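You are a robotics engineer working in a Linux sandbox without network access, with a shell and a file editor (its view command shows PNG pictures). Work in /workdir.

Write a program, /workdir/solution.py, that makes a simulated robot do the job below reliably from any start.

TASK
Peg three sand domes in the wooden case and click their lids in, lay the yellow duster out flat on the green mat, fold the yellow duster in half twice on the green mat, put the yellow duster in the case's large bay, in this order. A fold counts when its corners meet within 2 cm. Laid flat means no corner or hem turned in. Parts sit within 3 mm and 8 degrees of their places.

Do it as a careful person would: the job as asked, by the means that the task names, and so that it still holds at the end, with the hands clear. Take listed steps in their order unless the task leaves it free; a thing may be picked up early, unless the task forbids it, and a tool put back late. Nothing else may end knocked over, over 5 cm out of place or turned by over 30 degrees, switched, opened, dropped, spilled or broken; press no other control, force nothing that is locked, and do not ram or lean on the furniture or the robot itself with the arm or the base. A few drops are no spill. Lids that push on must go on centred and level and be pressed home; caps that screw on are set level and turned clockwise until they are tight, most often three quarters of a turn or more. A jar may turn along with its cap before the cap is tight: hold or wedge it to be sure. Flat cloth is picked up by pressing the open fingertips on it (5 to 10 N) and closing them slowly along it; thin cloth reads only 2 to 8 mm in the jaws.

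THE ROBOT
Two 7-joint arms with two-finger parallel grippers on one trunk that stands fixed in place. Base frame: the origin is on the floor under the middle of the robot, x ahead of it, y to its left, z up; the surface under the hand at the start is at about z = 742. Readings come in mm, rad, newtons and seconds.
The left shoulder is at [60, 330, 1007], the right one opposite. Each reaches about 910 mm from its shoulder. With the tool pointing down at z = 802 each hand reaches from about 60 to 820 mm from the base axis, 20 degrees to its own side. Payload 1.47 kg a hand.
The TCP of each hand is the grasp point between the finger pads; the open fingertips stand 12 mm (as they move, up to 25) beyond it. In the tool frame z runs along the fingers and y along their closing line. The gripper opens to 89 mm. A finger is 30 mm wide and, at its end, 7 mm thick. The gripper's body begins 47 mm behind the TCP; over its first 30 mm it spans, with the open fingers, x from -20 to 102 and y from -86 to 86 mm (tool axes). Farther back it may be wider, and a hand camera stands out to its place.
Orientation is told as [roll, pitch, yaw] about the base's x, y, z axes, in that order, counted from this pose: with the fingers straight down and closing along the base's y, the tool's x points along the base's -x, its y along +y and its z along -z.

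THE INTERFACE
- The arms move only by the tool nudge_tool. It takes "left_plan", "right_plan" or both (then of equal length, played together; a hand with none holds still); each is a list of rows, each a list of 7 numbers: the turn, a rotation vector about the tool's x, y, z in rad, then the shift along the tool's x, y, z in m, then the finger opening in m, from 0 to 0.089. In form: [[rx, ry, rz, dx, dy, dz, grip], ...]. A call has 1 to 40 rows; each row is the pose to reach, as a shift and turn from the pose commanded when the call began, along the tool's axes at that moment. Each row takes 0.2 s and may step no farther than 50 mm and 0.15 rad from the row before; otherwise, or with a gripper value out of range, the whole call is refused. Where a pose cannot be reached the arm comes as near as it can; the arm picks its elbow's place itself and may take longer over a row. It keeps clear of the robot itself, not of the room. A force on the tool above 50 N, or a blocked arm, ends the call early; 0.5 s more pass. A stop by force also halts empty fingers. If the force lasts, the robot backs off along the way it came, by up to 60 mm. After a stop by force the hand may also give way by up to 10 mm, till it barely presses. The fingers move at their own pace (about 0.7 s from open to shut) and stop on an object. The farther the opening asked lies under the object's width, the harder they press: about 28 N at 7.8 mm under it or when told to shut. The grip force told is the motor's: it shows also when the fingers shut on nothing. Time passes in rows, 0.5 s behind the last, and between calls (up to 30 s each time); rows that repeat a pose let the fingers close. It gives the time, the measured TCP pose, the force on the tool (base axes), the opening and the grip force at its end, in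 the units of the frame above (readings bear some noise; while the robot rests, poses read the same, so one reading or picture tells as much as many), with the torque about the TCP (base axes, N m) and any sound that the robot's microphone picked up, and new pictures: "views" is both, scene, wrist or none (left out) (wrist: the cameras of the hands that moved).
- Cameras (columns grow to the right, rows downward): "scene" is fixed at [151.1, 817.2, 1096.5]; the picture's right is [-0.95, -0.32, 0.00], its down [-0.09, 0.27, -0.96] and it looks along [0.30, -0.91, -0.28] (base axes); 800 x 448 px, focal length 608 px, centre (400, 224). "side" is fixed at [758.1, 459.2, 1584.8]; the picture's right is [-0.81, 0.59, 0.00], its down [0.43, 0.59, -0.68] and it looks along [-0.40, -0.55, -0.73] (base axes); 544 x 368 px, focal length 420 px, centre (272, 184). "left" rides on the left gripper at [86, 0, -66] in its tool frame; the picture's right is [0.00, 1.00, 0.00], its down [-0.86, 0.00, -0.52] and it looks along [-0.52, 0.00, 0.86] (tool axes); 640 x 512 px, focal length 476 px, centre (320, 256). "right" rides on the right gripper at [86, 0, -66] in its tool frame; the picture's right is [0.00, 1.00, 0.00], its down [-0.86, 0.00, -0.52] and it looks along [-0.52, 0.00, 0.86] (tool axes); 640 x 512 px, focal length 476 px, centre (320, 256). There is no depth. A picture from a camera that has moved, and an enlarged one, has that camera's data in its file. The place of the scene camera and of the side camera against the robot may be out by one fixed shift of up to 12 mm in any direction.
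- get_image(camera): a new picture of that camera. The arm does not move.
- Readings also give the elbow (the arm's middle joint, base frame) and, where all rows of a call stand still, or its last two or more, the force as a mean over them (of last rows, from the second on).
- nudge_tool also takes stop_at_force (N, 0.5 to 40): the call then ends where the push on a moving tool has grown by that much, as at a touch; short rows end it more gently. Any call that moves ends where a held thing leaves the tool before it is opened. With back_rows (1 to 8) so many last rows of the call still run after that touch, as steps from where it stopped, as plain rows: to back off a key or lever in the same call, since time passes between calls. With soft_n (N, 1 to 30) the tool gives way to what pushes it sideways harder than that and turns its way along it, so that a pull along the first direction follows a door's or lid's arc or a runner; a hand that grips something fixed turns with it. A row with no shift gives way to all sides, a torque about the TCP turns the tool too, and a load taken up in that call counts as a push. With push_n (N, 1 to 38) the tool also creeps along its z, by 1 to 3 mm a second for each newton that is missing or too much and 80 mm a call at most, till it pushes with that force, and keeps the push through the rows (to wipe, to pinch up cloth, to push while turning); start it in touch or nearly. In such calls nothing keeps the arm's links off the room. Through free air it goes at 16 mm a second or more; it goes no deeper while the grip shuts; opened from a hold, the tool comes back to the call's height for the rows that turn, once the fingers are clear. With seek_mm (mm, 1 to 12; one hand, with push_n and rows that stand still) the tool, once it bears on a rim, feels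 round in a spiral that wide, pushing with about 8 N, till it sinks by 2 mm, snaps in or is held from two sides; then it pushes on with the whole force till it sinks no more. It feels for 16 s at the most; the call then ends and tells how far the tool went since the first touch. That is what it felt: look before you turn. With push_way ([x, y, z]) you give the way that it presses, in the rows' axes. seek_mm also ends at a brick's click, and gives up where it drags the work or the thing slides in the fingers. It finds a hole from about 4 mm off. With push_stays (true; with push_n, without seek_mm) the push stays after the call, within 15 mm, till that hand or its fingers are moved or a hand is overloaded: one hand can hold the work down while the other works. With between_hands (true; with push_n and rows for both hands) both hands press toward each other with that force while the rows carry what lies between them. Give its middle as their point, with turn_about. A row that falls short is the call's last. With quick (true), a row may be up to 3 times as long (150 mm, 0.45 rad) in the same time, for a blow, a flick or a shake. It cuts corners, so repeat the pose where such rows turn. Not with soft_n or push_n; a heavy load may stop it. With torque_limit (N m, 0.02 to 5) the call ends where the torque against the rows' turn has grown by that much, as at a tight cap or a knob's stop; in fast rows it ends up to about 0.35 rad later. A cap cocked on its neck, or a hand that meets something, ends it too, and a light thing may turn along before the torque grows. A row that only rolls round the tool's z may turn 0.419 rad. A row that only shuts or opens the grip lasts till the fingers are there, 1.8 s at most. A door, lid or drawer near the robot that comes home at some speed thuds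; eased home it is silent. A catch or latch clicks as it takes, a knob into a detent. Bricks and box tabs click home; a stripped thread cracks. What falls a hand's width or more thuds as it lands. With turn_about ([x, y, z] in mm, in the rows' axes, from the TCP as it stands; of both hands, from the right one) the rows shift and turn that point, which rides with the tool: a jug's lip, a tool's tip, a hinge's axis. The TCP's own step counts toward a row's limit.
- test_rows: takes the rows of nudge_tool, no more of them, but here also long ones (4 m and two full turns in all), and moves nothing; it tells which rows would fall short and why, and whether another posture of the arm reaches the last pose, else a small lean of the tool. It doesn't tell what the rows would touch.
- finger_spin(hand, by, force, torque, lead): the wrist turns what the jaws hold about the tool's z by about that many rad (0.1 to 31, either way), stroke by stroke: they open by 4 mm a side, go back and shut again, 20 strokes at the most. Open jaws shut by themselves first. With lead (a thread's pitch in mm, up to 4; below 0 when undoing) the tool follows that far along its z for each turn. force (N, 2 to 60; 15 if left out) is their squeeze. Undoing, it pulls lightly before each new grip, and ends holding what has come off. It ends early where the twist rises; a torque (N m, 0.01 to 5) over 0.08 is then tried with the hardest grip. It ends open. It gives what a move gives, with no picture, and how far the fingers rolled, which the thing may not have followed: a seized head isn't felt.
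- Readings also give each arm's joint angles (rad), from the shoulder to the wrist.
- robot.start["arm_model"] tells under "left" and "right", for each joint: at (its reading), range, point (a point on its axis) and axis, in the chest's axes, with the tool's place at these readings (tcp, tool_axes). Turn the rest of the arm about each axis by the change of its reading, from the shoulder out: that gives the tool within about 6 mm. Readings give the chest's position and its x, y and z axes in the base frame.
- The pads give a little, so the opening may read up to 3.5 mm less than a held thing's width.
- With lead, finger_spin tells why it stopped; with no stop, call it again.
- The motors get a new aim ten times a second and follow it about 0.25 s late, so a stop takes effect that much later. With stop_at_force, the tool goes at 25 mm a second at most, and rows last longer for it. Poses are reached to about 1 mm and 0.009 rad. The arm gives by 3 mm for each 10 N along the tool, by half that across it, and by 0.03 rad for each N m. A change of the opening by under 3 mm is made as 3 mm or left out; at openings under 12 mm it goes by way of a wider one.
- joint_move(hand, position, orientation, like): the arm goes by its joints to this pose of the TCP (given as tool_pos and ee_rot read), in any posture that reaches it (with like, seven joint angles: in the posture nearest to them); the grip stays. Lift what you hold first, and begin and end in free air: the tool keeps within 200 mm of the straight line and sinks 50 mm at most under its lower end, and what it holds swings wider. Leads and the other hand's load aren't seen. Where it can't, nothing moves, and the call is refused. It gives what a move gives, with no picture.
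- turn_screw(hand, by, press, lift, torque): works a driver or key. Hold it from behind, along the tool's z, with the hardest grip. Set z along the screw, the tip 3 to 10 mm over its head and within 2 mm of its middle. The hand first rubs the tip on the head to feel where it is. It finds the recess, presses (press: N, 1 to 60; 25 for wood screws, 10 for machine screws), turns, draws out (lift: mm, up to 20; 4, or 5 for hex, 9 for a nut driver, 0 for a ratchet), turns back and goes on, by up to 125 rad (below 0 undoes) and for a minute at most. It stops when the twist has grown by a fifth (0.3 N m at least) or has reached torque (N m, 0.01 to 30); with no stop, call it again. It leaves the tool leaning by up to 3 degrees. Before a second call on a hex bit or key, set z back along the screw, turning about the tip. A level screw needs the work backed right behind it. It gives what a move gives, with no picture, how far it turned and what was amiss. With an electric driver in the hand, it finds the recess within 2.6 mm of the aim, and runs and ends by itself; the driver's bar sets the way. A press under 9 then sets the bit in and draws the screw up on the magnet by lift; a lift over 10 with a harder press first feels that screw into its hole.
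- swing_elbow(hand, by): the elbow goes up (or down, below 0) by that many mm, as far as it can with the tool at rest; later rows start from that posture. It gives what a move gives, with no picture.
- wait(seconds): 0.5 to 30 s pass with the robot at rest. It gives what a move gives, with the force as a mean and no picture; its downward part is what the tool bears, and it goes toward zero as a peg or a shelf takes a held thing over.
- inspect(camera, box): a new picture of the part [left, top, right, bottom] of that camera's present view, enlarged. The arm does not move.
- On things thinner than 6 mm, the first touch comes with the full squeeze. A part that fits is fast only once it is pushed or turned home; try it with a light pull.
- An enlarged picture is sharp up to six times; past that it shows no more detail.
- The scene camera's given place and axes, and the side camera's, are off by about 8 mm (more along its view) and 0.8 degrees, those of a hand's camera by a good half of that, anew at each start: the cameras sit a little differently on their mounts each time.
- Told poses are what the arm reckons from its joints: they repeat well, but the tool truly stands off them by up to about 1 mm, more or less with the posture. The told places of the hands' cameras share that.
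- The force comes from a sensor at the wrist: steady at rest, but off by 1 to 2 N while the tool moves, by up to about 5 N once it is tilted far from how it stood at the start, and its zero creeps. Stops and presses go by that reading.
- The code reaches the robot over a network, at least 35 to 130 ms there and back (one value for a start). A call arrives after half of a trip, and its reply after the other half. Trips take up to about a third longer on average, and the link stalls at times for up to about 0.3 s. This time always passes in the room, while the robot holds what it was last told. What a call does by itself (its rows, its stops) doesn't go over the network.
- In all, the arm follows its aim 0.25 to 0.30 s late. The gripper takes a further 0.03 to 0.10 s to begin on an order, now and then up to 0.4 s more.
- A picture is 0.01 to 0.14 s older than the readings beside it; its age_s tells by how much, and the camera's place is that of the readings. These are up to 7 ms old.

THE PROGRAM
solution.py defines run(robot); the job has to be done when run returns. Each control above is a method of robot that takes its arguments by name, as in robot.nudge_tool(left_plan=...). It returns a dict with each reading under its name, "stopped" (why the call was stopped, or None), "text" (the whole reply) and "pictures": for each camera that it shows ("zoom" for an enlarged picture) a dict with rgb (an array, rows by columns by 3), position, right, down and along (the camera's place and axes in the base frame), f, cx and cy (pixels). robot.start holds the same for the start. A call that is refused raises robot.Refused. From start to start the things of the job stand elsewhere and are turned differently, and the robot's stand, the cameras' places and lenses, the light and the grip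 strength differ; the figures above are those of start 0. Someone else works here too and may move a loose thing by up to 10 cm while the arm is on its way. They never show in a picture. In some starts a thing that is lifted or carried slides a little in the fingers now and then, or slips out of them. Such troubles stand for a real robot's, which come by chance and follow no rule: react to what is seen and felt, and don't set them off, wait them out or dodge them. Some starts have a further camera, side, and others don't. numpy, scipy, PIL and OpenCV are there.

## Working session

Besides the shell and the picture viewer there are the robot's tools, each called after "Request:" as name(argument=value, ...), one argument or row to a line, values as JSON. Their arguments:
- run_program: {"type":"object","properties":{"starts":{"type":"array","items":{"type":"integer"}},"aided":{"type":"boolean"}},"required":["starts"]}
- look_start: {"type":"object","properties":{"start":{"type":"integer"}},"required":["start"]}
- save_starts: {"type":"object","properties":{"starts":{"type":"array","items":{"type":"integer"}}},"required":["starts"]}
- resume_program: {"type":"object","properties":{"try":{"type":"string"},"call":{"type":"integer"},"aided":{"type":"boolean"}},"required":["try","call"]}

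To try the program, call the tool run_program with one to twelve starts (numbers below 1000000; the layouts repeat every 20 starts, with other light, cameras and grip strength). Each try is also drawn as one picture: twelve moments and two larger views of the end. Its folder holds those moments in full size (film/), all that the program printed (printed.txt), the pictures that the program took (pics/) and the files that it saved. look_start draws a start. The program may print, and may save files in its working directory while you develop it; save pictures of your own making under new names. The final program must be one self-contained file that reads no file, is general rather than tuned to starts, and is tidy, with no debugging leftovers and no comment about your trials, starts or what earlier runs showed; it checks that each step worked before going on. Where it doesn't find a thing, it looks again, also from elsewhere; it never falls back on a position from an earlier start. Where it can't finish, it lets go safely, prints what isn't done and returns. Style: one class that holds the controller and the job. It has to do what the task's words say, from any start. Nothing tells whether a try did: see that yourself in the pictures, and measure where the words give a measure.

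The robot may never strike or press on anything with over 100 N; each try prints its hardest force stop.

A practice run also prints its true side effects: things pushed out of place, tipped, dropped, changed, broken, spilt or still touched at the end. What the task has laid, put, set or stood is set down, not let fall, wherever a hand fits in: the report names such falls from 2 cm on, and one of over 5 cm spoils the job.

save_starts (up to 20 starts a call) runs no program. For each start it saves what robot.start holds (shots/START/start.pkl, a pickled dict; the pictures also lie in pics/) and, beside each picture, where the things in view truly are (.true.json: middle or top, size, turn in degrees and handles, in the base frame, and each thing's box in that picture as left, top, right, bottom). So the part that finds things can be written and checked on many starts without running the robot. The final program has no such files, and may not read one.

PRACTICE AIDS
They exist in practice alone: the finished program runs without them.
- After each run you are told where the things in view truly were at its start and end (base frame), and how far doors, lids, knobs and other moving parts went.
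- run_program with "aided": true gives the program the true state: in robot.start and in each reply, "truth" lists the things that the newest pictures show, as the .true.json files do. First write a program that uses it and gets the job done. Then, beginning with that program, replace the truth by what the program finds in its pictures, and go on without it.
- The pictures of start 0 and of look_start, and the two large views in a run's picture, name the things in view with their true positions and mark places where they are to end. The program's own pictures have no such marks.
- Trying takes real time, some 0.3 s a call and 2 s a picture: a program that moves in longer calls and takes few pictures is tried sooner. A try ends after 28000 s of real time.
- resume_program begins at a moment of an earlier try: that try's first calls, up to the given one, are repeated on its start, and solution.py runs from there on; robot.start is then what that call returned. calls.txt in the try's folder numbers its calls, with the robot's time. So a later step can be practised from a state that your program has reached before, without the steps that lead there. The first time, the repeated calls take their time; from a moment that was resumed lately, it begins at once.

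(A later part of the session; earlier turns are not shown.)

```bash
cd /workdir && mkdir -p tools tmp && cat > tools/montage.py <<'EOF'
import sys
from PIL import Image, ImageDraw
def montage(files, out, cols=4, w=400, labels=None):
    ims=[Image.open(f).convert('RGB') if isinstance(f,str) else f for f in files]
    ims=[im.resize((w,int(im.height*w/im.width)),Image.LANCZOS) for im in ims]
    h=max(i.height for i in ims)
    rows=(len(ims)+cols-1)//cols
    M=Image.new('RGB',(cols*w,rows*h))
    d=ImageDraw.Draw(M)
    for k,im in enumerate(ims):
        M.paste(im,((k%cols)*w,(k//cols)*h))
        lab=labels[k] if labels else (files[k] if isinstance(files[k],str) else str(k))
        d.text(((k%cols)*w+3,(k//cols)*h+3),lab[-40:],fill=(255,0,255))
    M.save(out)
if __name__=='__main__':
    montage(sys.argv[4:],sys.argv[1],int(sys.argv[2]),int(sys.argv[3]))
EOF
python3 tools/montage.py tmp/scenes.png 4 480 $(for i in $(seq 0 19); do echo shots/$i/pics/000_scene.png; done)
python3 - <<'EOF'
import json,pickle
for i in range(20):
    s=pickle.load(open(f'/workdir/shots/{i}/start.pkl','rb'))
    t=json.load(open(f'/workdir/shots/{i}/pics/000_scene.true.json'))['things']
    print('---',i,list(s['pictures']),'L',s['left_tool_pos'],s['left_ee_rot'],'R',s['right_tool_pos'],s['right_ee_rot'],'chest',s['chest position'], 'scene',s['pictures']['scene']['position'])
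    for th in t:
        n=th['name']
        if n=='yellow duster': print('  duster',th['centre'],th['own_corners'],th['top_z'],th['lies_open'])
        elif n in('collared sand dome','cast lid'): print('  ',n[-4:],th['centre'],th['size'][::2],th['tilt'],end=';')
        else: print('  ',n,th.get('centre',th.get('top')),th['size'],th['yaw'])
EOF
```

```text
--- 0 ['scene', 'right', 'left', 'side'] L [510.7, 104.1, 1014.7] [0.0, 0.0, 0.0] R [390.8, -248.9, 1088.7] [0.002, 0.0, 0.0] chest [-0.1, -0.1, 1006.9] scene [ 151.1  817.2 1096.5]
   dome [306.0, 269.0, 768.0] [41.0, 36.0] 0;   dome [374.0, 266.0, 768.0] [41.0, 36.0] 0;   dome [450.0, 255.0, 768.0] [41.0, 36.0] 0;    lid [303.0, 211.0, 756.0] [14.0, 13.0] 0;    lid [246.0, 292.0, 748.0] [14.0, 13.0] 0;    lid [448.0, 198.0, 756.0] [14.0, 13.0] 0;  duster [467.0, -279.0, 761.0] [[425.0, -302.0, 743.0], [341.0, -322.0, 744.0], [506.0, -220.0, 775.0], [587.0, -269.0, 743.0]] 803.0 0.21
   green mat [591.0, 10.0, 742.0] [1240.0, 785.0] -90.0
   case's large bay [427.0, 50.0, 748.0] [218.0, 218.0] -90.0
   wooden case [390.0, 50.0, 754.0] [230.0, 304.0, 24.0] -90.0
   dome board [372.0, 242.0, 746.0] [110.0, 200.0, 8.0] -93.0
--- 1 ['scene', 'right', 'left', 'side'] L [456.5, 75.3, 1025.1] [-0.002, 0.0, 0.0] R [416.7, -201.3, 1064.3] [0.0, -0.002, 0.0] chest [-0.1, -0.0, 1006.9] scene [ 765.5  585.4 1504.3]
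   dome [277.0, 323.0, 765.0] [41.0, 36.0] 15;   dome [351.0, 274.0, 768.0] [41.0, 36.0] 0;   dome [413.0, 213.0, 768.0] [41.0, 36.0] 0;    lid [313.0, 218.0, 756.0] [14.0, 13.0] 0;    lid [354.0, 230.0, 756.0] [14.0, 13.0] 0;    lid [468.0, 299.0, 748.0] [14.0, 13.0] 0;  duster [547.0, -329.0, 764.0] [[528.0, -359.0, 743.0], [423.0, -359.0, 753.0], [534.0, -307.0, 789.0], [677.0, -332.0, 743.0]] 805.0 0.23
   green mat [591.0, 10.0, 742.0] [1240.0, 785.0] -90.0
   case's large bay [427.0, 50.0, 748.0] [218.0, 218.0] -90.0
   wooden case [390.0, 50.0, 754.0] [230.0, 304.0, 24.0] -90.0
   dome board [350.0, 250.0, 746.0] [110.0, 200.0, 8.0] -93.0
--- 2 ['scene', 'right', 'left', 'side'] L [397.1, 237.6, 1072.8] [0.0, 0.0, 0.0] R [436.1, -153.6, 1003.6] [0.0, 0.0, 0.002] chest [-0.1, -0.0, 1007.0] scene [ 697.1  642.5 1583.4]
   dome [260.0, 416.0, 765.0] [41.0, 36.0] 16;   dome [332.0, 307.0, 768.0] [41.0, 36.0] 0;   dome [414.0, 415.0, 766.0] [41.0, 36.0] 19;    lid [261.0, 273.0, 748.0] [14.0, 13.0] 129;    lid [337.0, 418.0, 748.0] [14.0, 13.0] 0;    lid [398.0, 358.0, 756.0] [14.0, 13.0] 0;  duster [512.0, -210.0, 762.0] [[482.0, -251.0, 743.0], [385.0, -237.0, 751.0], [594.0, -178.0, 758.0], [651.0, -201.0, 743.0]] 804.0 0.25
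   green mat [591.0, 110.0, 742.0] [1240.0, 785.0] -90.0
   case's large bay [427.0, 150.0, 748.0] [218.0, 218.0] -90.0
   wooden case [390.0, 150.0, 754.0] [230.0, 304.0, 24.0] -90.0
   dome board [355.0, 350.0, 746.0] [110.0, 200.0, 8.0] -90.0
--- 3 ['scene', 'right', 'left', 'side'] L [414.9, 204.8, 1088.9] [0.0, 0.0, 0.0] R [452.4, -99.3, 1004.2] [0.0, -0.002, -0.002] chest [-0.1, 0.0, 1007.1] scene [ 542.4  914.3 1200.5]
   dome [300.0, 387.0, 768.0] [41.0, 36.0] 0;   dome [461.0, 329.0, 768.0] [41.0, 36.0] 0;   dome [462.0, 416.0, 765.0] [41.0, 36.0] 16;    lid [333.0, 292.0, 756.0] [14.0, 13.0] 0;    lid [381.0, 327.0, 756.0] [14.0, 13.0] 0;    lid [244.0, 340.0, 748.0] [14.0, 13.0] 0;  duster [509.0, -168.0, 767.0] [[488.0, -177.0, 743.0], [392.0, -188.0, 764.0], [631.0, -206.0, 763.0], [620.0, -197.0, 743.0]] 811.0 0.22
   green mat [592.0, 110.0, 742.0] [1240.0, 785.0] -90.0
   case's large bay [427.0, 150.0, 748.0] [218.0, 218.0] -90.0
   wooden case [390.0, 150.0, 754.0] [230.0, 304.0, 24.0] -90.0
   dome board [376.0, 345.0, 746.0] [110.0, 200.0, 8.0] -88.0
--- 4 ['scene', 'right', 'left', 'side'] L [541.1, 88.7, 995.6] [0.0, 0.002, 0.0] R [408.1, -216.6, 1047.9] [0.0, 0.0, 0.002] chest [-0.1, -0.0, 1006.8] scene [ -30.5   24.8 1860.8]
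   dome [256.0, 309.0, 765.0] [41.0, 36.0] 16;   dome [355.0, 274.0, 768.0] [41.0, 36.0] 0;   dome [469.0, 269.0, 765.0] [41.0, 36.0] 15;    lid [312.0, 216.0, 756.0] [14.0, 13.0] 0;    lid [251.0, 188.0, 748.0] [14.0, 13.0] 0;    lid [352.0, 224.0, 756.0] [14.0, 13.0] 0;  duster [535.0, -333.0, 761.0] [[525.0, -357.0, 743.0], [410.0, -370.0, 752.0], [497.0, -377.0, 743.0], [664.0, -325.0, 743.0]] 797.0 0.3
   green mat [591.0, 10.0, 742.0] [1240.0, 785.0] -90.0
   case's large bay [427.0, 50.0, 748.0] [218.0, 218.0] -90.0
   wooden case [390.0, 50.0, 754.0] [230.0, 304.0, 24.0] -90.0
   dome board [355.0, 250.0, 746.0] [110.0, 200.0, 8.0] -90.0
--- 5 ['scene', 'right', 'left', 'side'] L [429.7, 172.2, 1058.8] [0.0, 0.002, 0.002] R [368.3, -133.5, 1073.3] [0.0, 0.0, 0.0] chest [-0.1, -0.1, 1006.9] scene [ 123.8  890.5 1135.8]
   dome [361.0, 405.0, 768.0] [41.0, 36.0] 0;   dome [435.0, 383.0, 768.0] [41.0, 36.0] 0;   dome [551.0, 392.0, 765.0] [41.0, 36.0] 16;    lid [428.0, 290.0, 748.0] [14.0, 13.0] 0;    lid [481.0, 289.0, 748.0] [14.0, 13.0] 0;    lid [552.0, 339.0, 748.0] [14.0, 13.0] 0;  duster [568.0, -235.0, 763.0] [[549.0, -263.0, 743.0], [436.0, -246.0, 748.0], [679.0, -235.0, 760.0], [686.0, -261.0, 744.0]] 807.0 0.24
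   green mat [691.0, 110.0, 742.0] [1240.0, 785.0] -90.0
   case's large bay [527.0, 150.0, 748.0] [218.0, 218.0] -90.0
   wooden case [490.0, 150.0, 754.0] [230.0, 304.0, 24.0] -90.0
   dome board [432.0, 392.0, 746.0] [110.0, 200.0, 8.0] -107.0
--- 6 ['scene', 'right', 'left', 'side'] L [446.7, 121.5, 1035.8] [-0.002, -0.002, 0.002] R [380.1, -263.6, 1089.3] [0.0, -0.002, 0.0] chest [-0.2, 0.1, 1007.0] scene [ 859.2  577.2 1411.2]
   dome [291.0, 217.0, 765.0] [41.0, 36.0] 16;   dome [404.0, 271.0, 765.0] [41.0, 36.0] 15;   dome [472.0, 227.0, 768.0] [41.0, 36.0] 0;    lid [310.0, 173.0, 756.0] [14.0, 13.0] 0;    lid [364.0, 158.0, 756.0] [14.0, 13.0] 0;    lid [473.0, 169.0, 756.0] [14.0, 13.0] 0;  duster [587.0, -358.0, 763.0] [[587.0, -390.0, 743.0], [489.0, -436.0, 747.0], [576.0, -362.0, 795.0], [721.0, -345.0, 743.0]] 805.0 0.26
   green mat [642.0, -40.0, 742.0] [1240.0, 785.0] -90.0
   case's large bay [477.0, 0.0, 748.0] [218.0, 218.0] -90.0
   dome board [404.0, 201.0, 746.0] [110.0, 200.0, 8.0] -88.0
   wooden case [440.0, 0.0, 754.0] [230.0, 304.0, 24.0] -90.0
--- 7 ['scene', 'right', 'left', 'side'] L [433.2, 162.9, 1070.0] [0.0, 0.001, 0.002] R [490.1, -226.7, 1003.0] [0.002, 0.0, 0.002] chest [0.0, -0.2, 1007.0] scene [ 767.8  -90.  1852.6]
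   dome [330.0, 351.0, 766.0] [41.0, 36.0] 19;   dome [435.0, 337.0, 768.0] [41.0, 36.0] 0;   dome [502.0, 345.0, 768.0] [41.0, 36.0] 0;    lid [443.0, 287.0, 756.0] [14.0, 13.0] 0;    lid [385.0, 239.0, 748.0] [14.0, 13.0] 0;    lid [488.0, 271.0, 756.0] [14.0, 13.0] 0;  duster [572.0, -232.0, 767.0] [[560.0, -264.0, 743.0], [462.0, -276.0, 752.0], [550.0, -240.0, 800.0], [705.0, -206.0, 743.0]] 806.0 0.23
   green mat [641.0, 60.0, 742.0] [1240.0, 785.0] -90.0
   case's large bay [477.0, 100.0, 748.0] [218.0, 218.0] -90.0
   wooden case [440.0, 100.0, 754.0] [230.0, 304.0, 24.0] -90.0
   dome board [437.0, 313.0, 746.0] [110.0, 200.0, 8.0] -83.0
--- 8 ['scene', 'right', 'left', 'side'] L [404.2, 225.4, 1029.5] [0.0, 0.0, 0.002] R [435.9, -155.9, 1049.6] [0.0, -0.002, 0.0] chest [-0.1, -0.1, 1007.1] scene [ 161.1  908.9 1190.8]
   dome [346.0, 409.0, 765.0] [41.0, 36.0] 14;   dome [567.0, 324.0, 765.0] [41.0, 36.0] 16;   dome [571.0, 417.0, 765.0] [41.0, 36.0] 16;    lid [408.0, 417.0, 756.0] [14.0, 13.0] 0;    lid [447.0, 359.0, 756.0] [14.0, 13.0] 0;    lid [375.0, 369.0, 756.0] [14.0, 13.0] 0;  duster [593.0, -212.0, 764.0] [[590.0, -225.0, 743.0], [477.0, -233.0, 745.0], [559.0, -245.0, 794.0], [713.0, -229.0, 743.0]] 804.0 0.27
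   green mat [691.0, 110.0, 742.0] [1240.0, 785.0] -90.0
   case's large bay [527.0, 150.0, 748.0] [218.0, 218.0] -90.0
   wooden case [490.0, 150.0, 754.0] [230.0, 304.0, 24.0] -90.0
   dome board [459.0, 377.0, 746.0] [110.0, 200.0, 8.0] -96.0
--- 9 ['scene', 'right', 'left', 'side'] L [423.8, 185.6, 1078.0] [0.0, 0.0, 0.001] R [362.4, -148.9, 1082.7] [0.0, 0.0, 0.0] chest [0.1, 0.1, 1007.0] scene [ 199.9  909.7 1265.7]
   dome [247.0, 399.0, 765.0] [41.0, 36.0] 17;   dome [387.0, 418.0, 765.0] [41.0, 36.0] 16;   dome [452.0, 333.0, 768.0] [41.0, 36.0] 0;    lid [241.0, 308.0, 748.0] [14.0, 13.0] 0;    lid [382.0, 355.0, 756.0] [14.0, 13.0] 0;    lid [305.0, 360.0, 756.0] [14.0, 13.0] 0;  duster [525.0, -189.0, 764.0] [[491.0, -193.0, 743.0], [405.0, -155.0, 761.0], [576.0, -141.0, 785.0], [635.0, -256.0, 743.0]] 809.0 0.25
   green mat [591.0, 110.0, 742.0] [1240.0, 785.0] -90.0
   case's large bay [427.0, 150.0, 748.0] [218.0, 218.0] -90.0
   wooden case [390.0, 150.0, 754.0] [230.0, 304.0, 24.0] -90.0
   dome board [355.0, 350.0, 746.0] [110.0, 200.0, 8.0] -90.0
--- 10 ['scene', 'right', 'left', 'side'] L [467.2, 261.6, 1038.5] [0.0, 0.0, 0.0] R [377.4, -104.5, 1075.9] [0.002, 0.002, -0.002] chest [-0.0, -0.1, 1007.1] scene [ 816.9  844.  1260.2]
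   dome [356.0, 420.0, 765.0] [41.0, 36.0] 15;   dome [420.0, 390.0, 768.0] [41.0, 36.0] 0;   dome [495.0, 363.0, 768.0] [41.0, 36.0] 0;    lid [519.0, 317.0, 756.0] [14.0, 13.0] 0;    lid [393.0, 318.0, 756.0] [14.0, 13.0] 0;    lid [458.0, 290.0, 756.0] [14.0, 13.0] 0;  duster [649.0, -226.0, 763.0] [[624.0, -245.0, 743.0], [529.0, -251.0, 743.0], [751.0, -256.0, 787.0], [768.0, -246.0, 743.0]] 804.0 0.26
   green mat [691.0, 110.0, 742.0] [1240.0, 785.0] -90.0
   case's large bay [527.0, 150.0, 748.0] [218.0, 218.0] -90.0
   dome board [425.0, 344.0, 746.0] [110.0, 200.0, 8.0] -95.0
   wooden case [490.0, 150.0, 754.0] [230.0, 304.0, 24.0] -90.0
--- 11 ['scene', 'right', 'left', 'side'] L [429.0, 317.9, 1012.8] [0.0, 0.002, 0.0] R [450.4, -105.9, 986.5] [0.0, 0.0, 0.0] chest [-0.3, 0.1, 1007.0] scene [ 850.4   83.9 1858.3]
   dome [433.0, 450.0, 765.0] [41.0, 36.0] 14;   dome [548.0, 441.0, 768.0] [41.0, 36.0] 0;   dome [615.0, 465.0, 768.0] [41.0, 36.0] 0;    lid [524.0, 385.0, 756.0] [14.0, 13.0] 0;    lid [542.0, 339.0, 748.0] [14.0, 13.0] 0;    lid [438.0, 399.0, 749.0] [14.0, 13.0] 74;  duster [601.0, -155.0, 763.0] [[566.0, -184.0, 743.0], [510.0, -121.0, 755.0], [673.0, -129.0, 764.0], [690.0, -229.0, 743.0]] 810.0 0.21
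   green mat [741.0, 160.0, 742.0] [1240.0, 785.0] -90.0
   case's large bay [577.0, 200.0, 748.0] [218.0, 218.0] -90.0
   dome board [546.0, 417.0, 746.0] [110.0, 200.0, 8.0] -93.0
   wooden case [540.0, 200.0, 754.0] [230.0, 304.0, 24.0] -90.0
--- 12 ['scene', 'right', 'left', 'side'] L [416.2, 202.7, 1040.8] [0.0, 0.0, 0.0] R [446.3, -121.8, 992.1] [0.0, 0.0, 0.0] chest [-0.0, 0.0, 1007.0] scene [ 120.3  929.2 1071.6]
   dome [248.0, 396.0, 768.0] [41.0, 36.0] 0;   dome [337.0, 372.0, 768.0] [41.0, 36.0] 0;   dome [453.0, 380.0, 765.0] [41.0, 36.0] 15;    lid [243.0, 313.0, 756.0] [14.0, 13.0] 0;    lid [286.0, 344.0, 756.0] [14.0, 13.0] 0;    lid [420.0, 288.0, 756.0] [14.0, 13.0] 0;  duster [449.0, -225.0, 766.0] [[423.0, -237.0, 743.0], [344.0, -265.0, 766.0], [508.0, -204.0, 778.0], [586.0, -217.0, 743.0]] 804.0 0.25
   green mat [592.0, 110.0, 742.0] [1240.0, 785.0] -90.0
   case's large bay [427.0, 150.0, 748.0] [218.0, 218.0] -90.0
   wooden case [390.0, 150.0, 754.0] [230.0, 304.0, 24.0] -90.0
   dome board [334.0, 349.0, 746.0] [110.0, 200.0, 8.0] -97.0
--- 13 ['scene', 'right', 'left', 'side'] L [446.7, 121.0, 1047.8] [0.0, 0.0, 0.0] R [401.3, -229.5, 1049.8] [0.0, 0.0, 0.002] chest [0.2, -0.0, 1007.2] scene [ 898.2  542.9 1497.9]
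   dome [369.0, 291.0, 768.0] [41.0, 36.0] 0;   dome [368.0, 217.0, 768.0] [41.0, 36.0] 0;   dome [553.0, 291.0, 768.0] [41.0, 36.0] 0;    lid [561.0, 212.0, 749.0] [14.0, 13.0] 9;    lid [471.0, 174.0, 748.0] [14.0, 13.0] 129;    lid [434.0, 319.0, 748.0] [14.0, 13.0] 0;  duster [544.0, -340.0, 763.0] [[526.0, -365.0, 743.0], [427.0, -418.0, 757.0], [511.0, -357.0, 796.0], [676.0, -335.0, 744.0]] 803.0 0.28
   green mat [691.0, 10.0, 742.0] [1240.0, 785.0] -90.0
   case's large bay [527.0, 50.0, 748.0] [218.0, 218.0] -90.0
   wooden case [490.0, 50.0, 754.0] [230.0, 304.0, 24.0] -90.0
   dome board [455.0, 250.0, 746.0] [110.0, 200.0, 8.0] -90.0
--- 14 ['scene', 'right', 'left', 'side'] L [302.2, 649.0, 1000.4] [0.0, 0.0, 0.0] R [451.1, -107.1, 1043.6] [-0.002, -0.001, 0.0] chest [0.2, -0.1, 1006.9] scene [ 897.2  992.8 1223.8]
   dome [322.0, 415.0, 768.0] [41.0, 36.0] 0;   dome [407.0, 455.0, 768.0] [41.0, 36.0] 0;   dome [477.0, 461.0, 768.0] [41.0, 36.0] 0;    lid [353.0, 362.0, 756.0] [14.0, 13.0] 0;    lid [437.0, 394.0, 756.0] [14.0, 13.0] 0;    lid [384.0, 370.0, 756.0] [14.0, 13.0] 0;  duster [510.0, -151.0, 764.0] [[468.0, -159.0, 743.0], [391.0, -103.0, 759.0], [561.0, -107.0, 791.0], [617.0, -221.0, 743.0]] 803.0 0.2
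   green mat [642.0, 160.0, 742.0] [1240.0, 785.0] -90.0
   case's large bay [477.0, 200.0, 748.0] [218.0, 218.0] -90.0
   folded red t-shirt [390.0, 913.0, 771.0] [215.0, 244.0, 21.0] 1.0
   dome board [411.0, 412.0, 746.0] [110.0, 200.0, 8.0] -76.0
   folded red t-shirt [397.0, 922.0, 750.0] [215.0, 244.0, 21.0] -1.0
   wooden case [440.0, 200.0, 754.0] [230.0, 304.0, 24.0] -90.0
--- 15 ['scene', 'right', 'left', 'side'] L [408.8, 216.0, 1028.8] [0.002, 0.0, -0.002] R [446.5, -122.4, 998.4] [0.0, 0.0, 0.0] chest [0.0, -0.1, 1006.9] scene [1008.9  811.7 1274.2]
   dome [395.0, 416.0, 766.0] [41.0, 36.0] 18;   dome [481.0, 464.0, 766.0] [41.0, 36.0] 20;   dome [575.0, 468.0, 765.0] [41.0, 36.0] 16;    lid [458.0, 404.0, 756.0] [14.0, 13.0] 0;    lid [447.0, 355.0, 756.0] [14.0, 13.0] 0;    lid [511.0, 337.0, 748.0] [14.0, 13.0] 0;  duster [564.0, -160.0, 766.0] [[537.0, -170.0, 743.0], [448.0, -146.0, 765.0], [583.0, -103.0, 779.0], [711.0, -194.0, 743.0]] 809.0 0.23
   green mat [741.0, 160.0, 742.0] [1240.0, 785.0] -90.0
   case's large bay [577.0, 200.0, 748.0] [218.0, 218.0] -90.0
   wooden case [540.0, 200.0, 754.0] [230.0, 304.0, 24.0] -90.0
   dome board [505.0, 400.0, 746.0] [110.0, 200.0, 8.0] -90.0
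--- 16 ['scene', 'right', 'left', 'side'] L [563.4, 313.4, 1009.9] [0.0, -0.002, 0.0] R [434.9, -158.6, 1010.5] [0.0, 0.0, -0.002] chest [-0.0, 0.0, 1006.9] scene [ 796.8  867.9 1222.1]
   dome [353.0, 412.0, 765.0] [41.0, 36.0] 16;   dome [494.0, 421.0, 765.0] [41.0, 36.0] 17;   dome [574.0, 385.0, 765.0] [41.0, 36.0] 17;    lid [347.0, 313.0, 748.0] [14.0, 13.0] 0;    lid [462.0, 278.0, 748.0] [14.0, 13.0] 148;    lid [554.0, 304.0, 756.0] [14.0, 13.0] 0;  duster [577.0, -243.0, 763.0] [[565.0, -259.0, 743.0], [457.0, -271.0, 753.0], [519.0, -285.0, 777.0], [701.0, -265.0, 744.0]] 801.0 0.3
   green mat [691.0, 110.0, 742.0] [1240.0, 785.0] -90.0
   case's large bay [527.0, 150.0, 748.0] [218.0, 218.0] -90.0
   dome board [459.0, 356.0, 746.0] [110.0, 200.0, 8.0] -94.0
   wooden case [490.0, 150.0, 754.0] [230.0, 304.0, 24.0] -90.0
--- 17 ['scene', 'right', 'left', 'side'] L [384.8, 72.3, 1053.1] [0.0, 0.0, 0.0] R [582.8, -322.8, 979.6] [0.0, -0.002, -0.001] chest [0.0, -0.1, 1006.9] scene [ 633.2 -141.4 1892.3]
   dome [401.0, 206.0, 768.0] [41.0, 36.0] 0;   dome [411.0, 279.0, 768.0] [41.0, 36.0] 0;   dome [523.0, 274.0, 768.0] [41.0, 36.0] 0;    lid [342.0, 291.0, 748.0] [14.0, 13.0] 0;    lid [463.0, 187.0, 749.0] [14.0, 13.0] 74;    lid [578.0, 212.0, 748.0] [14.0, 13.0] 148;  duster [635.0, -268.0, 762.0] [[630.0, -280.0, 743.0], [534.0, -302.0, 754.0], [596.0, -286.0, 786.0], [774.0, -266.0, 743.0]] 794.0 0.26
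   green mat [691.0, 10.0, 742.0] [1240.0, 785.0] -90.0
   case's large bay [527.0, 50.0, 748.0] [218.0, 218.0] -90.0
   wooden case [490.0, 50.0, 754.0] [230.0, 304.0, 24.0] -90.0
   dome board [455.0, 250.0, 746.0] [110.0, 200.0, 8.0] -90.0
--- 18 ['scene', 'right', 'left', 'side'] L [432.1, 313.8, 1014.4] [0.002, 0.0, 0.0] R [372.3, -120.8, 1082.0] [-0.002, 0.0, 0.002] chest [-0.1, -0.0, 1007.0] scene [ 817.3  815.6 1445.6]
   dome [399.0, 457.0, 765.0] [41.0, 36.0] 16;   dome [609.0, 467.0, 765.0] [41.0, 36.0] 15;   dome [622.0, 389.0, 765.0] [41.0, 36.0] 15;    lid [505.0, 428.0, 756.0] [14.0, 13.0] 0;    lid [411.0, 362.0, 756.0] [14.0, 13.0] 0;    lid [529.0, 362.0, 756.0] [14.0, 13.0] 0;  duster [659.0, -152.0, 763.0] [[630.0, -165.0, 743.0], [532.0, -184.0, 762.0], [629.0, -158.0, 798.0], [791.0, -128.0, 743.0]] 798.0 0.24
   green mat [741.0, 160.0, 742.0] [1240.0, 785.0] -90.0
   case's large bay [577.0, 200.0, 748.0] [218.0, 218.0] -90.0
   dome board [508.0, 406.0, 746.0] [110.0, 200.0, 8.0] -94.0
   wooden case [540.0, 200.0, 754.0] [230.0, 304.0, 24.0] -90.0
--- 19 ['scene', 'right', 'left', 'side'] L [371.2, 124.6, 1086.8] [0.003, 0.0, 0.002] R [439.3, -302.9, 994.4] [0.0, 0.002, 0.003] chest [0.2, 0.2, 1007.0] scene [ 867.1  575.6 1430.5]
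   dome [252.0, 276.0, 768.0] [41.0, 36.0] 0;   dome [320.0, 278.0, 768.0] [41.0, 36.0] 0;   dome [402.0, 323.0, 766.0] [41.0, 36.0] 19;    lid [375.0, 251.0, 756.0] [14.0, 13.0] 0;    lid [341.0, 236.0, 756.0] [14.0, 13.0] 0;    lid [433.0, 176.0, 749.0] [14.0, 13.0] 74;  duster [475.0, -291.0, 766.0] [[445.0, -295.0, 743.0], [360.0, -302.0, 761.0], [527.0, -279.0, 771.0], [586.0, -325.0, 743.0]] 802.0 0.19
   green mat [591.0, 10.0, 742.0] [1240.0, 785.0] -90.0
   case's large bay [427.0, 50.0, 748.0] [218.0, 218.0] -90.0
   wooden case [390.0, 50.0, 754.0] [230.0, 304.0, 24.0] -90.0
   dome board [321.0, 254.0, 746.0] [110.0, 200.0, 8.0] -88.0
```

View /workdir/tmp/scenes.png

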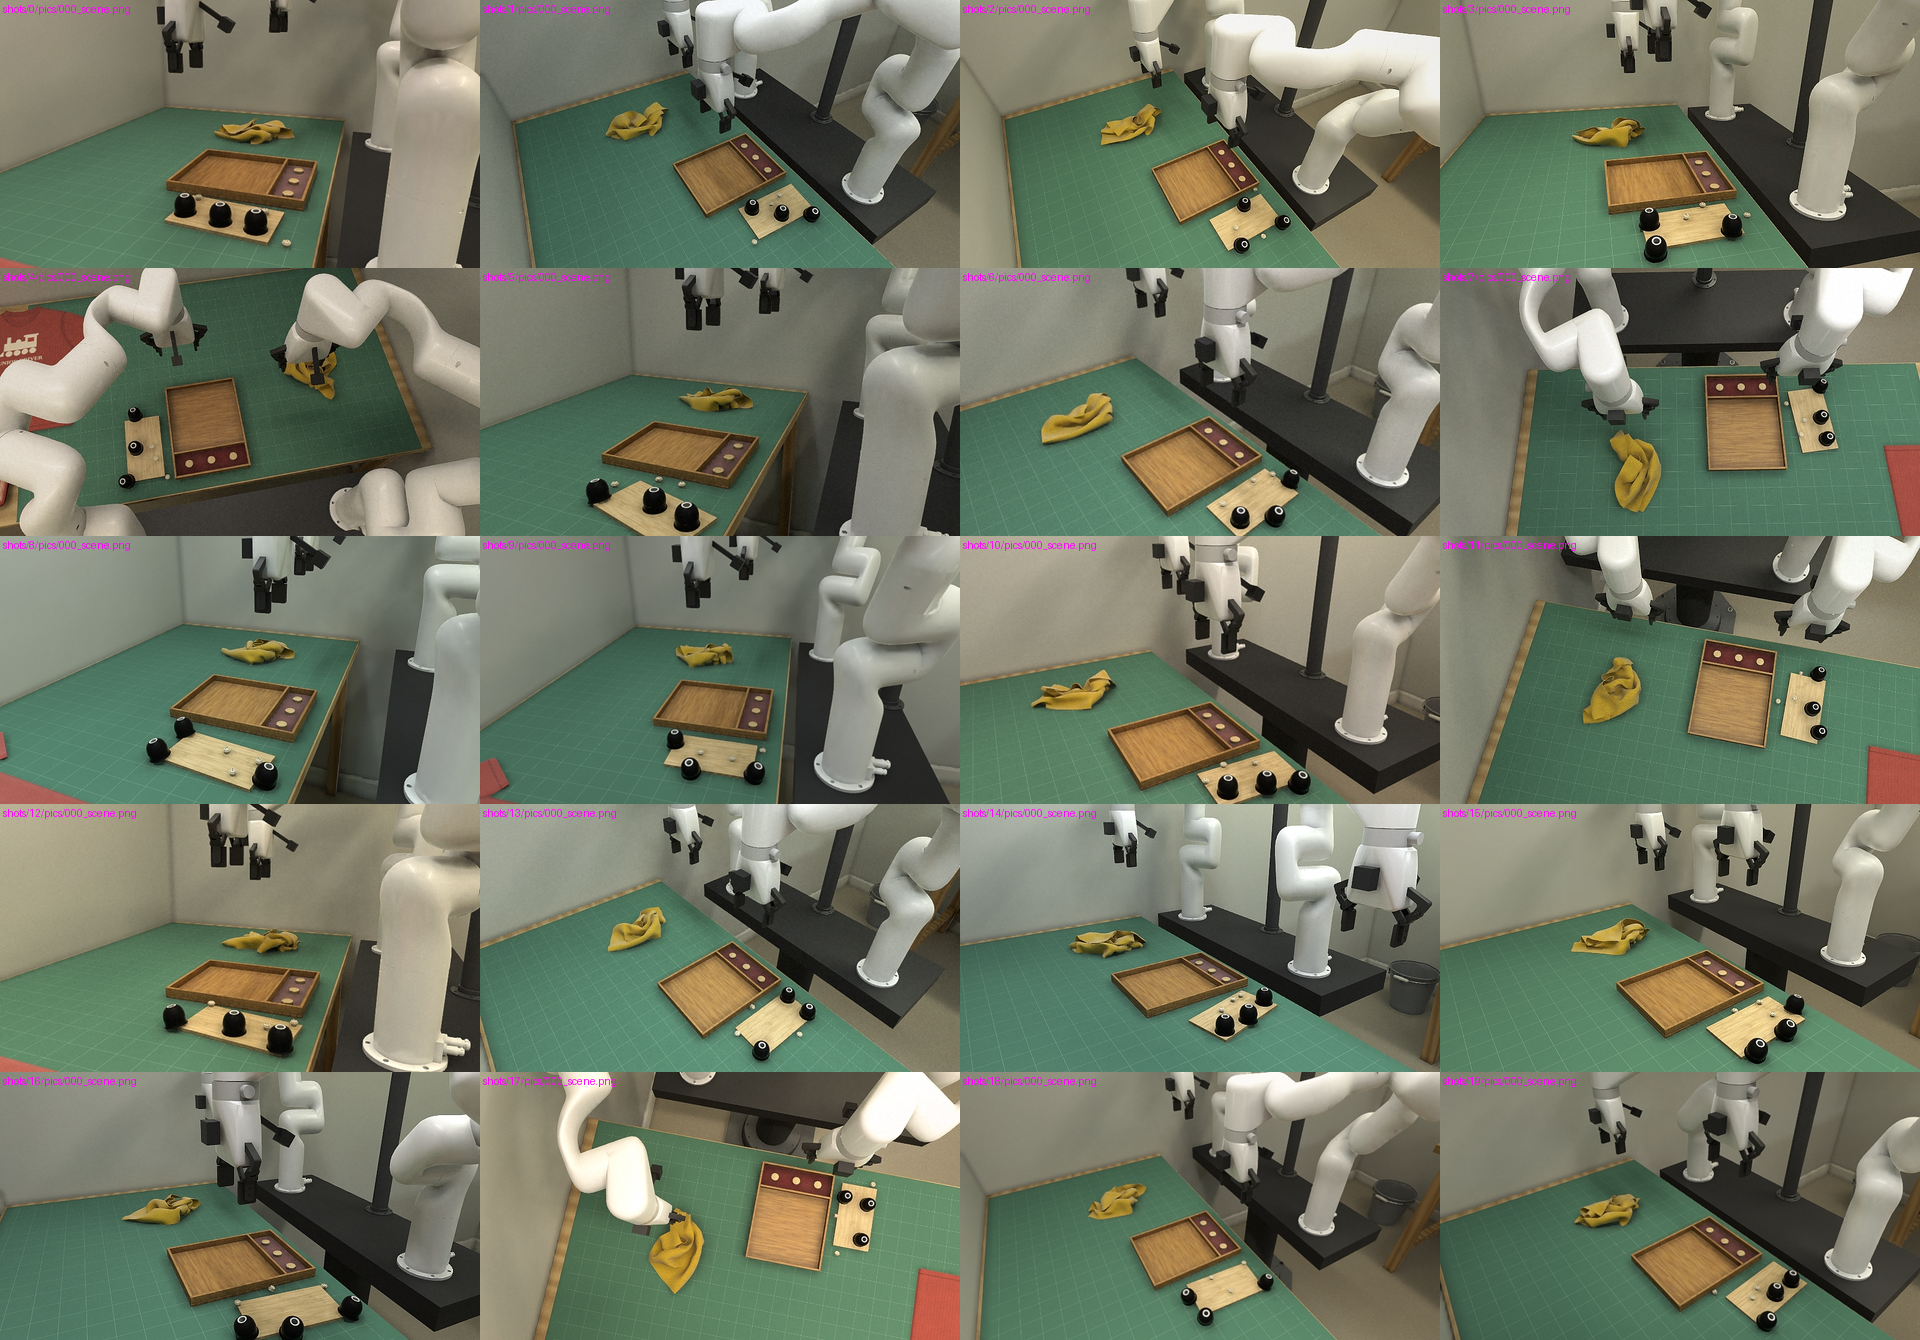

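```bash
cd /workdir && cat > base.py <<'EOF'
import numpy as np, cv2, json
from scipy.spatial.transform import Rotation as Rot
from PIL import Image

DOWN = np.diag([-1.0, 1.0, -1.0])

def rotm(rpy):
    return Rot.from_euler('xyz', rpy).as_matrix() @ DOWN

def rpy_of(R):
    return Rot.from_matrix(R @ DOWN.T).as_euler('xyz')

class Base:
    def __init__(self, robot):
        self.r = robot
        self.last = robot.start
        self.p = {}; self.R = {}; self.g = {}
        for h in ('left', 'right'):
            self.sync(h)
            self.g[h] = min(89.0, self.last[h + '_width'])
        self.n = 0
    def sync(self, h):
        self.p[h] = np.array(self.last[h + '_tool_pos'], float)
        self.R[h] = rotm(self.last[h + '_ee_rot'])
    def rows(self, h, way, step=45.0, turn=0.14, n=None):
        p0, R0 = self.p[h], self.R[h]
        p, R = p0, R0
        out = []
        for (q, Q, g) in way:
            q = np.array(q, float)
            rv = Rot.from_matrix(R.T @ Q).as_rotvec()
            k = n or max(1, int(np.ceil(max(np.linalg.norm(q - p) / step, np.linalg.norm(rv) / turn))))
            for i in range(1, k + 1):
                pi = p + (q - p) * i / k
                Ri = R @ Rot.from_rotvec(rv * i / k).as_matrix()
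                out.append(list(Rot.from_matrix(R0.T @ Ri).as_rotvec()) + list(R0.T @ (pi - p0) / 1000) + [g / 1000])
            p, R = q, Q
        return out
    def move(self, h, p=None, R=None, g=None, step=45.0, hold=0, **kw):
        p = self.p[h] if p is None else np.array(p, float)
        R = self.R[h] if R is None else R
        g = self.g[h] if g is None else g
        rows = self.rows(h, [(p, R, g)], step)
        rows += [rows[-1]] * hold
        rows = [[float(x) for x in r] for r in rows]
        self.last = self.r.nudge_tool(**{h + '_plan': rows}, **kw)
        self.p[h], self.R[h], self.g[h] = p, R, g
        if self.last['stopped'] or 'push_n' in kw:
            self.sync(h)
        return self.last
    def save(self, pic, name):
        Image.fromarray(np.asarray(pic['rgb'])).save(name + '.png')
        json.dump({k: np.asarray(v).tolist() for k, v in pic.items() if k != 'rgb'}, open(name + '.json', 'w'))

def project(pic, P):
    d = np.asarray(P, float) - pic['position']
    z = d @ pic['along']
    return np.stack([pic['cx'] + pic['f'] * (d @ pic['right']) / z, pic['cy'] + pic['f'] * (d @ pic['down']) / z], -1)
EOF
cat > exp1.py <<'EOF'
def run(robot):
    b = Base(robot)
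    T = robot.start['truth']
    print(T)
    domes = [t for t in T if t['name'].endswith('dome')]
    lids = [t for t in T if t['name'].endswith('lid')]
    case = [t for t in T if t['name']=='wooden case'][0]
    def look(P, name, R, dist=170, half=50):
        cam = R @ np.array([86,0,-66.]); al = R @ np.array([-0.52,0,0.86])
        p = np.array(P) - al*dist - cam
        r = b.move('left', p, R, hold=1)
        print(name, p, r['left_tool_pos'], r['left_ee_rot'], r['stopped'])
        pic = robot.get_image(camera='left')['pictures']['left']
        b.save(pic, name)
        u,v = project(pic,P)
        h = half*pic['f']/dist
        z = robot.inspect(camera='left', box=[int(u-h*1.25),int(v-h),int(u+h*1.25),int(v+h)])
        print(z['text'][:600])
        b.save(z['pictures']['zoom'], name+'_z')
    R = rotm([0,0,0])
    for i,d in enumerate(domes): look(d['centre'], 'dome%d'%i, R, dist=200, half=30)
    for i,d in enumerate(lids): look(d['centre'], 'lid%d'%i, R, dist=200, half=18)
    c = np.array(case['centre'])+[-112,0,0]
    look(c,'pegs',R,dist=250,half=100)
    look(c,'peg',R,dist=200,half=30)
    print(b.last['text'])
EOF
cat base.py exp1.py > solution.py
```

```text
(no output)
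```

Request:
run_program(
  starts=[17,2],
  aided=true,
)

```text
start 17: the program ran to its end; ended at 18 s after 24 calls; force stops 0; side effects: none; picture: runs/002_start17/film.png
truly, at the start (base frame, mm): collared sand dome middle [401.0, 206.0, 768.0], turned -103.0 degrees; collared sand dome middle [411.0, 279.0, 768.0], turned -171.0 degrees; collared sand dome middle [523.0, 274.0, 768.0], turned -90.0 degrees; cast lid middle [342.0, 291.0, 748.0], turned 9.0 degrees; cast lid middle [463.0, 187.0, 749.0], turned 22.0 degrees; cast lid middle [578.0, 212.0, 748.0], turned 147.0 degrees; yellow duster middle [635.0, -268.0, 762.0], its own corners [[630.0, -280.0, 743.0], [534.0, -302.0, 754.0], [596.0, -286.0, 786.0], [774.0, -266.0, 743.0]], 26% lying open; green mat top [691.0, 10.0, 742.0], turned -90.0 degrees; case's large bay top [527.0, 50.0, 748.0], turned -90.0 degrees; wooden case middle [490.0, 50.0, 754.0], turned -90.0 degrees; dome board middle [455.0, 250.0, 746.0], turned -90.0 degrees
truly, at the end (base frame, mm): collared sand dome middle [401.0, 206.0, 768.0], turned -103.0 degrees; collared sand dome middle [411.0, 279.0, 768.0], turned -171.0 degrees; collared sand dome middle [523.0, 274.0, 768.0], turned -90.0 degrees; cast lid middle [342.0, 291.0, 748.0], turned 9.0 degrees; cast lid middle [463.0, 187.0, 749.0], turned 22.0 degrees; cast lid middle [578.0, 212.0, 748.0], turned 147.0 degrees; yellow duster middle [635.0, -268.0, 762.0], its own corners [[630.0, -280.0, 743.0], [534.0, -302.0, 754.0], [596.0, -286.0, 786.0], [774.0, -266.0, 743.0]], 26% lying open; green mat top [691.0, 10.0, 742.0], turned -90.0 degrees; case's large bay top [527.0, 50.0, 748.0], turned -90.0 degrees; wooden case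 middle [490.0, 50.0, 754.0], turned -90.0 degrees; dome board middle [455.0, 250.0, 746.0], turned -90.0 degrees
op_z': [738.0, 757.0]}, {'name': 'yellow duster', 'centre': [635.0, -268.0, 762.0], 'corners': [[534.0, -302.0, 754.0], [711.0, -350.0, 745.0], [790.0, -253.0, 756.0], [623.0, -196.0, 754.0]], 'top_z': 794.0, 'own_corners': [[630.0, -280.0, 743.0], [534.0, -302.0, 754.0], [596.0, -286.0, 786.0], [774.0, -266.0, 743.0]], 'lies_open': 0.26}, {'name': 'green mat', 'top': [691.0, 10.0, 742.0], 'size': [1240.0, 785.0], 'yaw': -90.0}, {'name': "case's large bay", 'top': [527.0, 50.0, 748.0], 'size': [218.0, 218.0], 'yaw': -90.0}, {'name': 'wooden case', 'centre': [490.0, 50.0, 754.0], 'size': [230.0, 304.0, 24.0], 'yaw': -90.0, 'tilt': 0, 'foot_top_z': [742.0, 766.0]}, {'name': 'dome board', 'centre': [455.0, 250.0, 746.0], 'size': [110.0, 200.0, 8.0], 'yaw': -90.0, 'tilt': 0, 'foot_top_z': [742.0, 750.0]}]
dome0 [383. 206. 874.] [383.1, 206.0, 873.9] [0.0, 0.002, 0.0] None
3.60 times; it has an f, cx and cy of its own
dome1 [393. 279. 874.] [392.8, 279.8, 874.0] [-0.002, 0.0, 0.0] None
3.60 times; it has an f, cx and cy of its own
dome2 [505. 274. 874.] [505.5, 273.9, 873.6] [0.002, 0.002, -0.002] None
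3.58 times; it has an f, cx and cy of its own
lid0 [324. 291. 854.] [323.8, 291.7, 853.8] [0.0, -0.002, -0.002] None
5.95 times; it has an f, cx and cy of its own
lid1 [445. 187. 855.] [445.1, 186.2, 854.7] [0.002, 0.002, -0.002] None
5.95 times; it has an f, cx and cy of its own
lid2 [560. 212. 854.] [560.5, 212.3, 853.3] [0.002, 0.002, -0.002] None
5.98 times; it has an f, cx and cy of its own
pegs [334.  50. 903.] [333.3, 50.6, 902.5] [0.002, 0.0, -0.002] None
1.34 times; it has an f, cx and cy of its own
peg [360.  50. 860.] [359.7, 50.4, 859.6] [0.0, 0.0, -0.002] None
3.58 times; it has an f, cx and cy of its own
t: 17.2
left_tool_pos: [359.7, 50.4, 859.6]
left_ee_rot: [0.0, 0.0, -0.002]
left_wrist_force: [0.4, -0.3, 0.0]
left_wrist_torque: [0.03, 0.05, 0.0]
left_width: 88.8
left_finger_force: 0.1
left_joint angles: [0.752, -0.037, -0.002, 2.417, 0.0, 0.761, -2.391]
left_elbow: [91.2, 300.9, 1302.1]
right_tool_pos: [582.8, -322.8, 979.6]
right_ee_rot: [0.0, -0.002, -0.001]
right_wrist_force: [-0.2, 0.0, 0.3]
right_wrist_torque: [0.0, -0.03, 0.01]
right_width: 88.8
right_finger_force: 0.1
right_joint angles: [1.997, -0.777, -1.576, 1.745, -0.785, 1.442, -2.595]
right_elbow: [193.0, -495.1, 1215.9]
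left joints allow a turn about the tool's z of: [0.524, -5.411]
chest position: [0.0, -0.1, 1006.9]
chest axes: [[1.0, 0.0, 0.0], [0.0, 1.0, 0.0], [0.0, 0.0, 1.0]]

start 2: the program ran to its end; ended at 19 s after 24 calls; force stops 0; side effects: none; picture: runs/002_start2/film.png
truly, at the start (base frame, mm): collared sand dome middle [260.0, 416.0, 765.0], turned 168.0 degrees; collared sand dome middle [332.0, 307.0, 768.0], turned 1.0 degrees; collared sand dome middle [414.0, 415.0, 766.0], turned -168.0 degrees; cast lid middle [261.0, 273.0, 748.0], turned 48.0 degrees; cast lid middle [337.0, 418.0, 748.0], turned -129.0 degrees; cast lid middle [398.0, 358.0, 756.0], turned 4.0 degrees; yellow duster middle [512.0, -210.0, 762.0], its own corners [[482.0, -251.0, 743.0], [385.0, -237.0, 751.0], [594.0, -178.0, 758.0], [651.0, -201.0, 743.0]], 25% lying open; green mat top [591.0, 110.0, 742.0], turned -90.0 degrees; case's large bay top [427.0, 150.0, 748.0], turned -90.0 degrees; wooden case middle [390.0, 150.0, 754.0], turned -90.0 degrees; dome board middle [355.0, 350.0, 746.0], turned -90.0 degrees
truly, at the end (base frame, mm): collared sand dome middle [260.0, 416.0, 765.0], turned 168.0 degrees; collared sand dome middle [332.0, 307.0, 768.0], turned 1.0 degrees; collared sand dome middle [414.0, 415.0, 766.0], turned -168.0 degrees; cast lid middle [261.0, 273.0, 748.0], turned 48.0 degrees; cast lid middle [337.0, 418.0, 748.0], turned -129.0 degrees; cast lid middle [398.0, 358.0, 756.0], turned 4.0 degrees; yellow duster middle [512.0, -210.0, 762.0], its own corners [[482.0, -251.0, 743.0], [385.0, -237.0, 751.0], [594.0, -178.0, 758.0], [651.0, -201.0, 743.0]], 25% lying open; green mat top [591.0, 110.0, 742.0], turned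 -90.0 degrees; case's large bay top [427.0, 150.0, 748.0], turned -90.0 degrees; wooden case middle [390.0, 150.0, 754.0], turned -90.0 degrees; dome board middle [355.0, 350.0, 746.0], turned -90.0 degrees
'foot_top_z': [750.0, 763.0]}, {'name': 'yellow duster', 'centre': [512.0, -210.0, 762.0], 'corners': [[388.0, -242.0, 765.0], [613.0, -278.0, 751.0], [666.0, -176.0, 745.0], [464.0, -147.0, 758.0]], 'top_z': 804.0, 'own_corners': [[482.0, -251.0, 743.0], [385.0, -237.0, 751.0], [594.0, -178.0, 758.0], [651.0, -201.0, 743.0]], 'lies_open': 0.25}, {'name': 'green mat', 'top': [591.0, 110.0, 742.0], 'size': [1240.0, 785.0], 'yaw': -90.0}, {'name': "case's large bay", 'top': [427.0, 150.0, 748.0], 'size': [218.0, 218.0], 'yaw': -90.0}, {'name': 'wooden case', 'centre': [390.0, 150.0, 754.0], 'size': [230.0, 304.0, 24.0], 'yaw': -90.0, 'tilt': 0, 'foot_top_z': [742.0, 766.0]}, {'name': 'dome board', 'centre': [355.0, 350.0, 746.0], 'size': [110.0, 200.0, 8.0], 'yaw': -90.0, 'tilt': 0, 'foot_top_z': [742.0, 750.0]}]
dome0 [242. 416. 871.] [241.6, 415.2, 870.6] [0.0, -0.002, 0.002] None
3.60 times; it has an f, cx and cy of its own
dome1 [314. 307. 874.] [314.2, 306.5, 874.5] [0.002, 0.0, 0.0] None
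3.58 times; it has an f, cx and cy of its own
dome2 [396. 415. 872.] [396.0, 415.4, 871.7] [0.0, 0.0, 0.002] None
3.58 times; it has an f, cx and cy of its own
lid0 [243. 273. 854.] [243.0, 273.1, 853.4] [0.002, -0.002, 0.002] None
5.98 times; it has an f, cx and cy of its own
lid1 [319. 418. 854.] [319.3, 418.0, 853.7] [0.0, 0.0, 0.002] None
5.95 times; it has an f, cx and cy of its own
lid2 [380. 358. 862.] [380.2, 357.8, 862.3] [0.0, 0.0, 0.002] None
5.98 times; it has an f, cx and cy of its own
pegs [234. 150. 903.] [233.6, 149.7, 902.7] [0.002, -0.002, 0.0] None
1.35 times; it has an f, cx and cy of its own
peg [260. 150. 860.] [259.9, 150.1, 859.7] [0.0, 0.0, 0.002] None
3.58 times; it has an f, cx and cy of its own
t: 18.0
left_tool_pos: [259.9, 150.1, 859.7]
left_ee_rot: [0.0, 0.0, 0.002]
left_wrist_force: [0.0, 0.3, 0.1]
left_wrist_torque: [-0.05, -0.01, 0.0]
left_width: 88.8
left_finger_force: 0.0
left_joint angles: [1.588, -0.829, -0.904, 2.829, -0.733, 1.045, -1.836]
left_elbow: [104.8, 523.0, 1228.8]
right_tool_pos: [436.1, -153.7, 1003.7]
right_ee_rot: [0.0, 0.0, 0.002]
right_wrist_force: [0.2, -0.2, 0.2]
right_wrist_torque: [0.03, 0.03, 0.0]
right_width: 88.8
right_finger_force: 0.0
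right_joint angles: [1.454, -0.347, -0.901, 2.142, -0.286, 1.234, -2.464]
right_elbow: [92.9, -403.0, 1294.0]
left joints allow a turn about the tool's z of: [1.571, -6.283]
chest position: [-0.1, -0.0, 1007.0]
chest axes: [[1.0, 0.0, 0.0], [0.0, 1.0, 0.0], [0.0, 0.0, 1.0]]
```

```bash
cd /workdir && ls runs/002_start17 runs/002_start17/*/ && cat runs/002_start17/calls.txt | head -30 && python3 tools/montage.py tmp/a.png 4 480 runs/002_start17/{dome0_z,dome1_z,dome2_z,peg_z,lid0_z,lid1_z,lid2_z,pegs_z}.png runs/002_start2/{dome0_z,dome1_z,dome2_z,peg_z,lid0_z,lid1_z,lid2_z,pegs}.png
```

```text
runs/002_start17:
calls.txt
dome0.json
dome0.png
dome0_z.json
dome0_z.png
dome1.json
dome1.png
dome1_z.json
dome1_z.png
dome2.json
dome2.png
dome2_z.json
dome2_z.png
film
film.png
lid0.json
lid0.png
lid0_z.json
lid0_z.png
lid1.json
lid1.png
lid1_z.json
lid1_z.png
lid2.json
lid2.png
lid2_z.json
lid2_z.png
peg.json
peg.png
peg_z.json
peg_z.png
pegs.json
pegs.png
pegs_z.json
pegs_z.png
pics
printed.txt
solution.py

runs/002_start17/film/:
00_0s.png
01_0s.png
02_6s.png
03_6s.png
04_6s.png
05_11s.png
06_11s.png
07_17s.png
08_17s.png
09_17s.png
10_18s.png
11_18s.png

runs/002_start17/pics/:
000_left.json
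000_left.png
000_right.json
000_right.png
000_scene.json
000_scene.png
000_side.json
000_side.png
002_left.json
002_left.png
003_zoom.json
003_zoom.png
005_left.json
005_left.png
006_zoom.json
006_zoom.png
009_left.json
009_left.png
010_zoom.json
010_zoom.png
012_left.json
012_left.png
013_zoom.json
013_zoom.png
015_left.json
015_left.png
016_zoom.json
016_zoom.png
019_left.json
019_left.png
020_zoom.json
020_zoom.png
022_left.json
022_left.png
023_zoom.json
023_zoom.png
026_left.json
026_left.png
027_zoom.json
027_zoom.png
1 1.9 s nudge_tool
2 1.9 s get_image
3 2.2 s inspect
4 3.7 s nudge_tool
5 3.8 s get_image
6 4.2 s inspect
7 5.8 s nudge_tool
8 5.8 s get_image
9 6.1 s inspect
10 8.2 s nudge_tool
11 8.2 s get_image
12 8.5 s inspect
13 10.5 s nudge_tool
14 10.6 s get_image
15 10.9 s inspect
16 12.6 s nudge_tool
17 12.6 s get_image
18 12.9 s inspect
19 15.4 s nudge_tool
20 15.4 s get_image
21 15.8 s inspect
22 17.2 s nudge_tool
23 17.3 s get_image
24 17.6 s inspect
```

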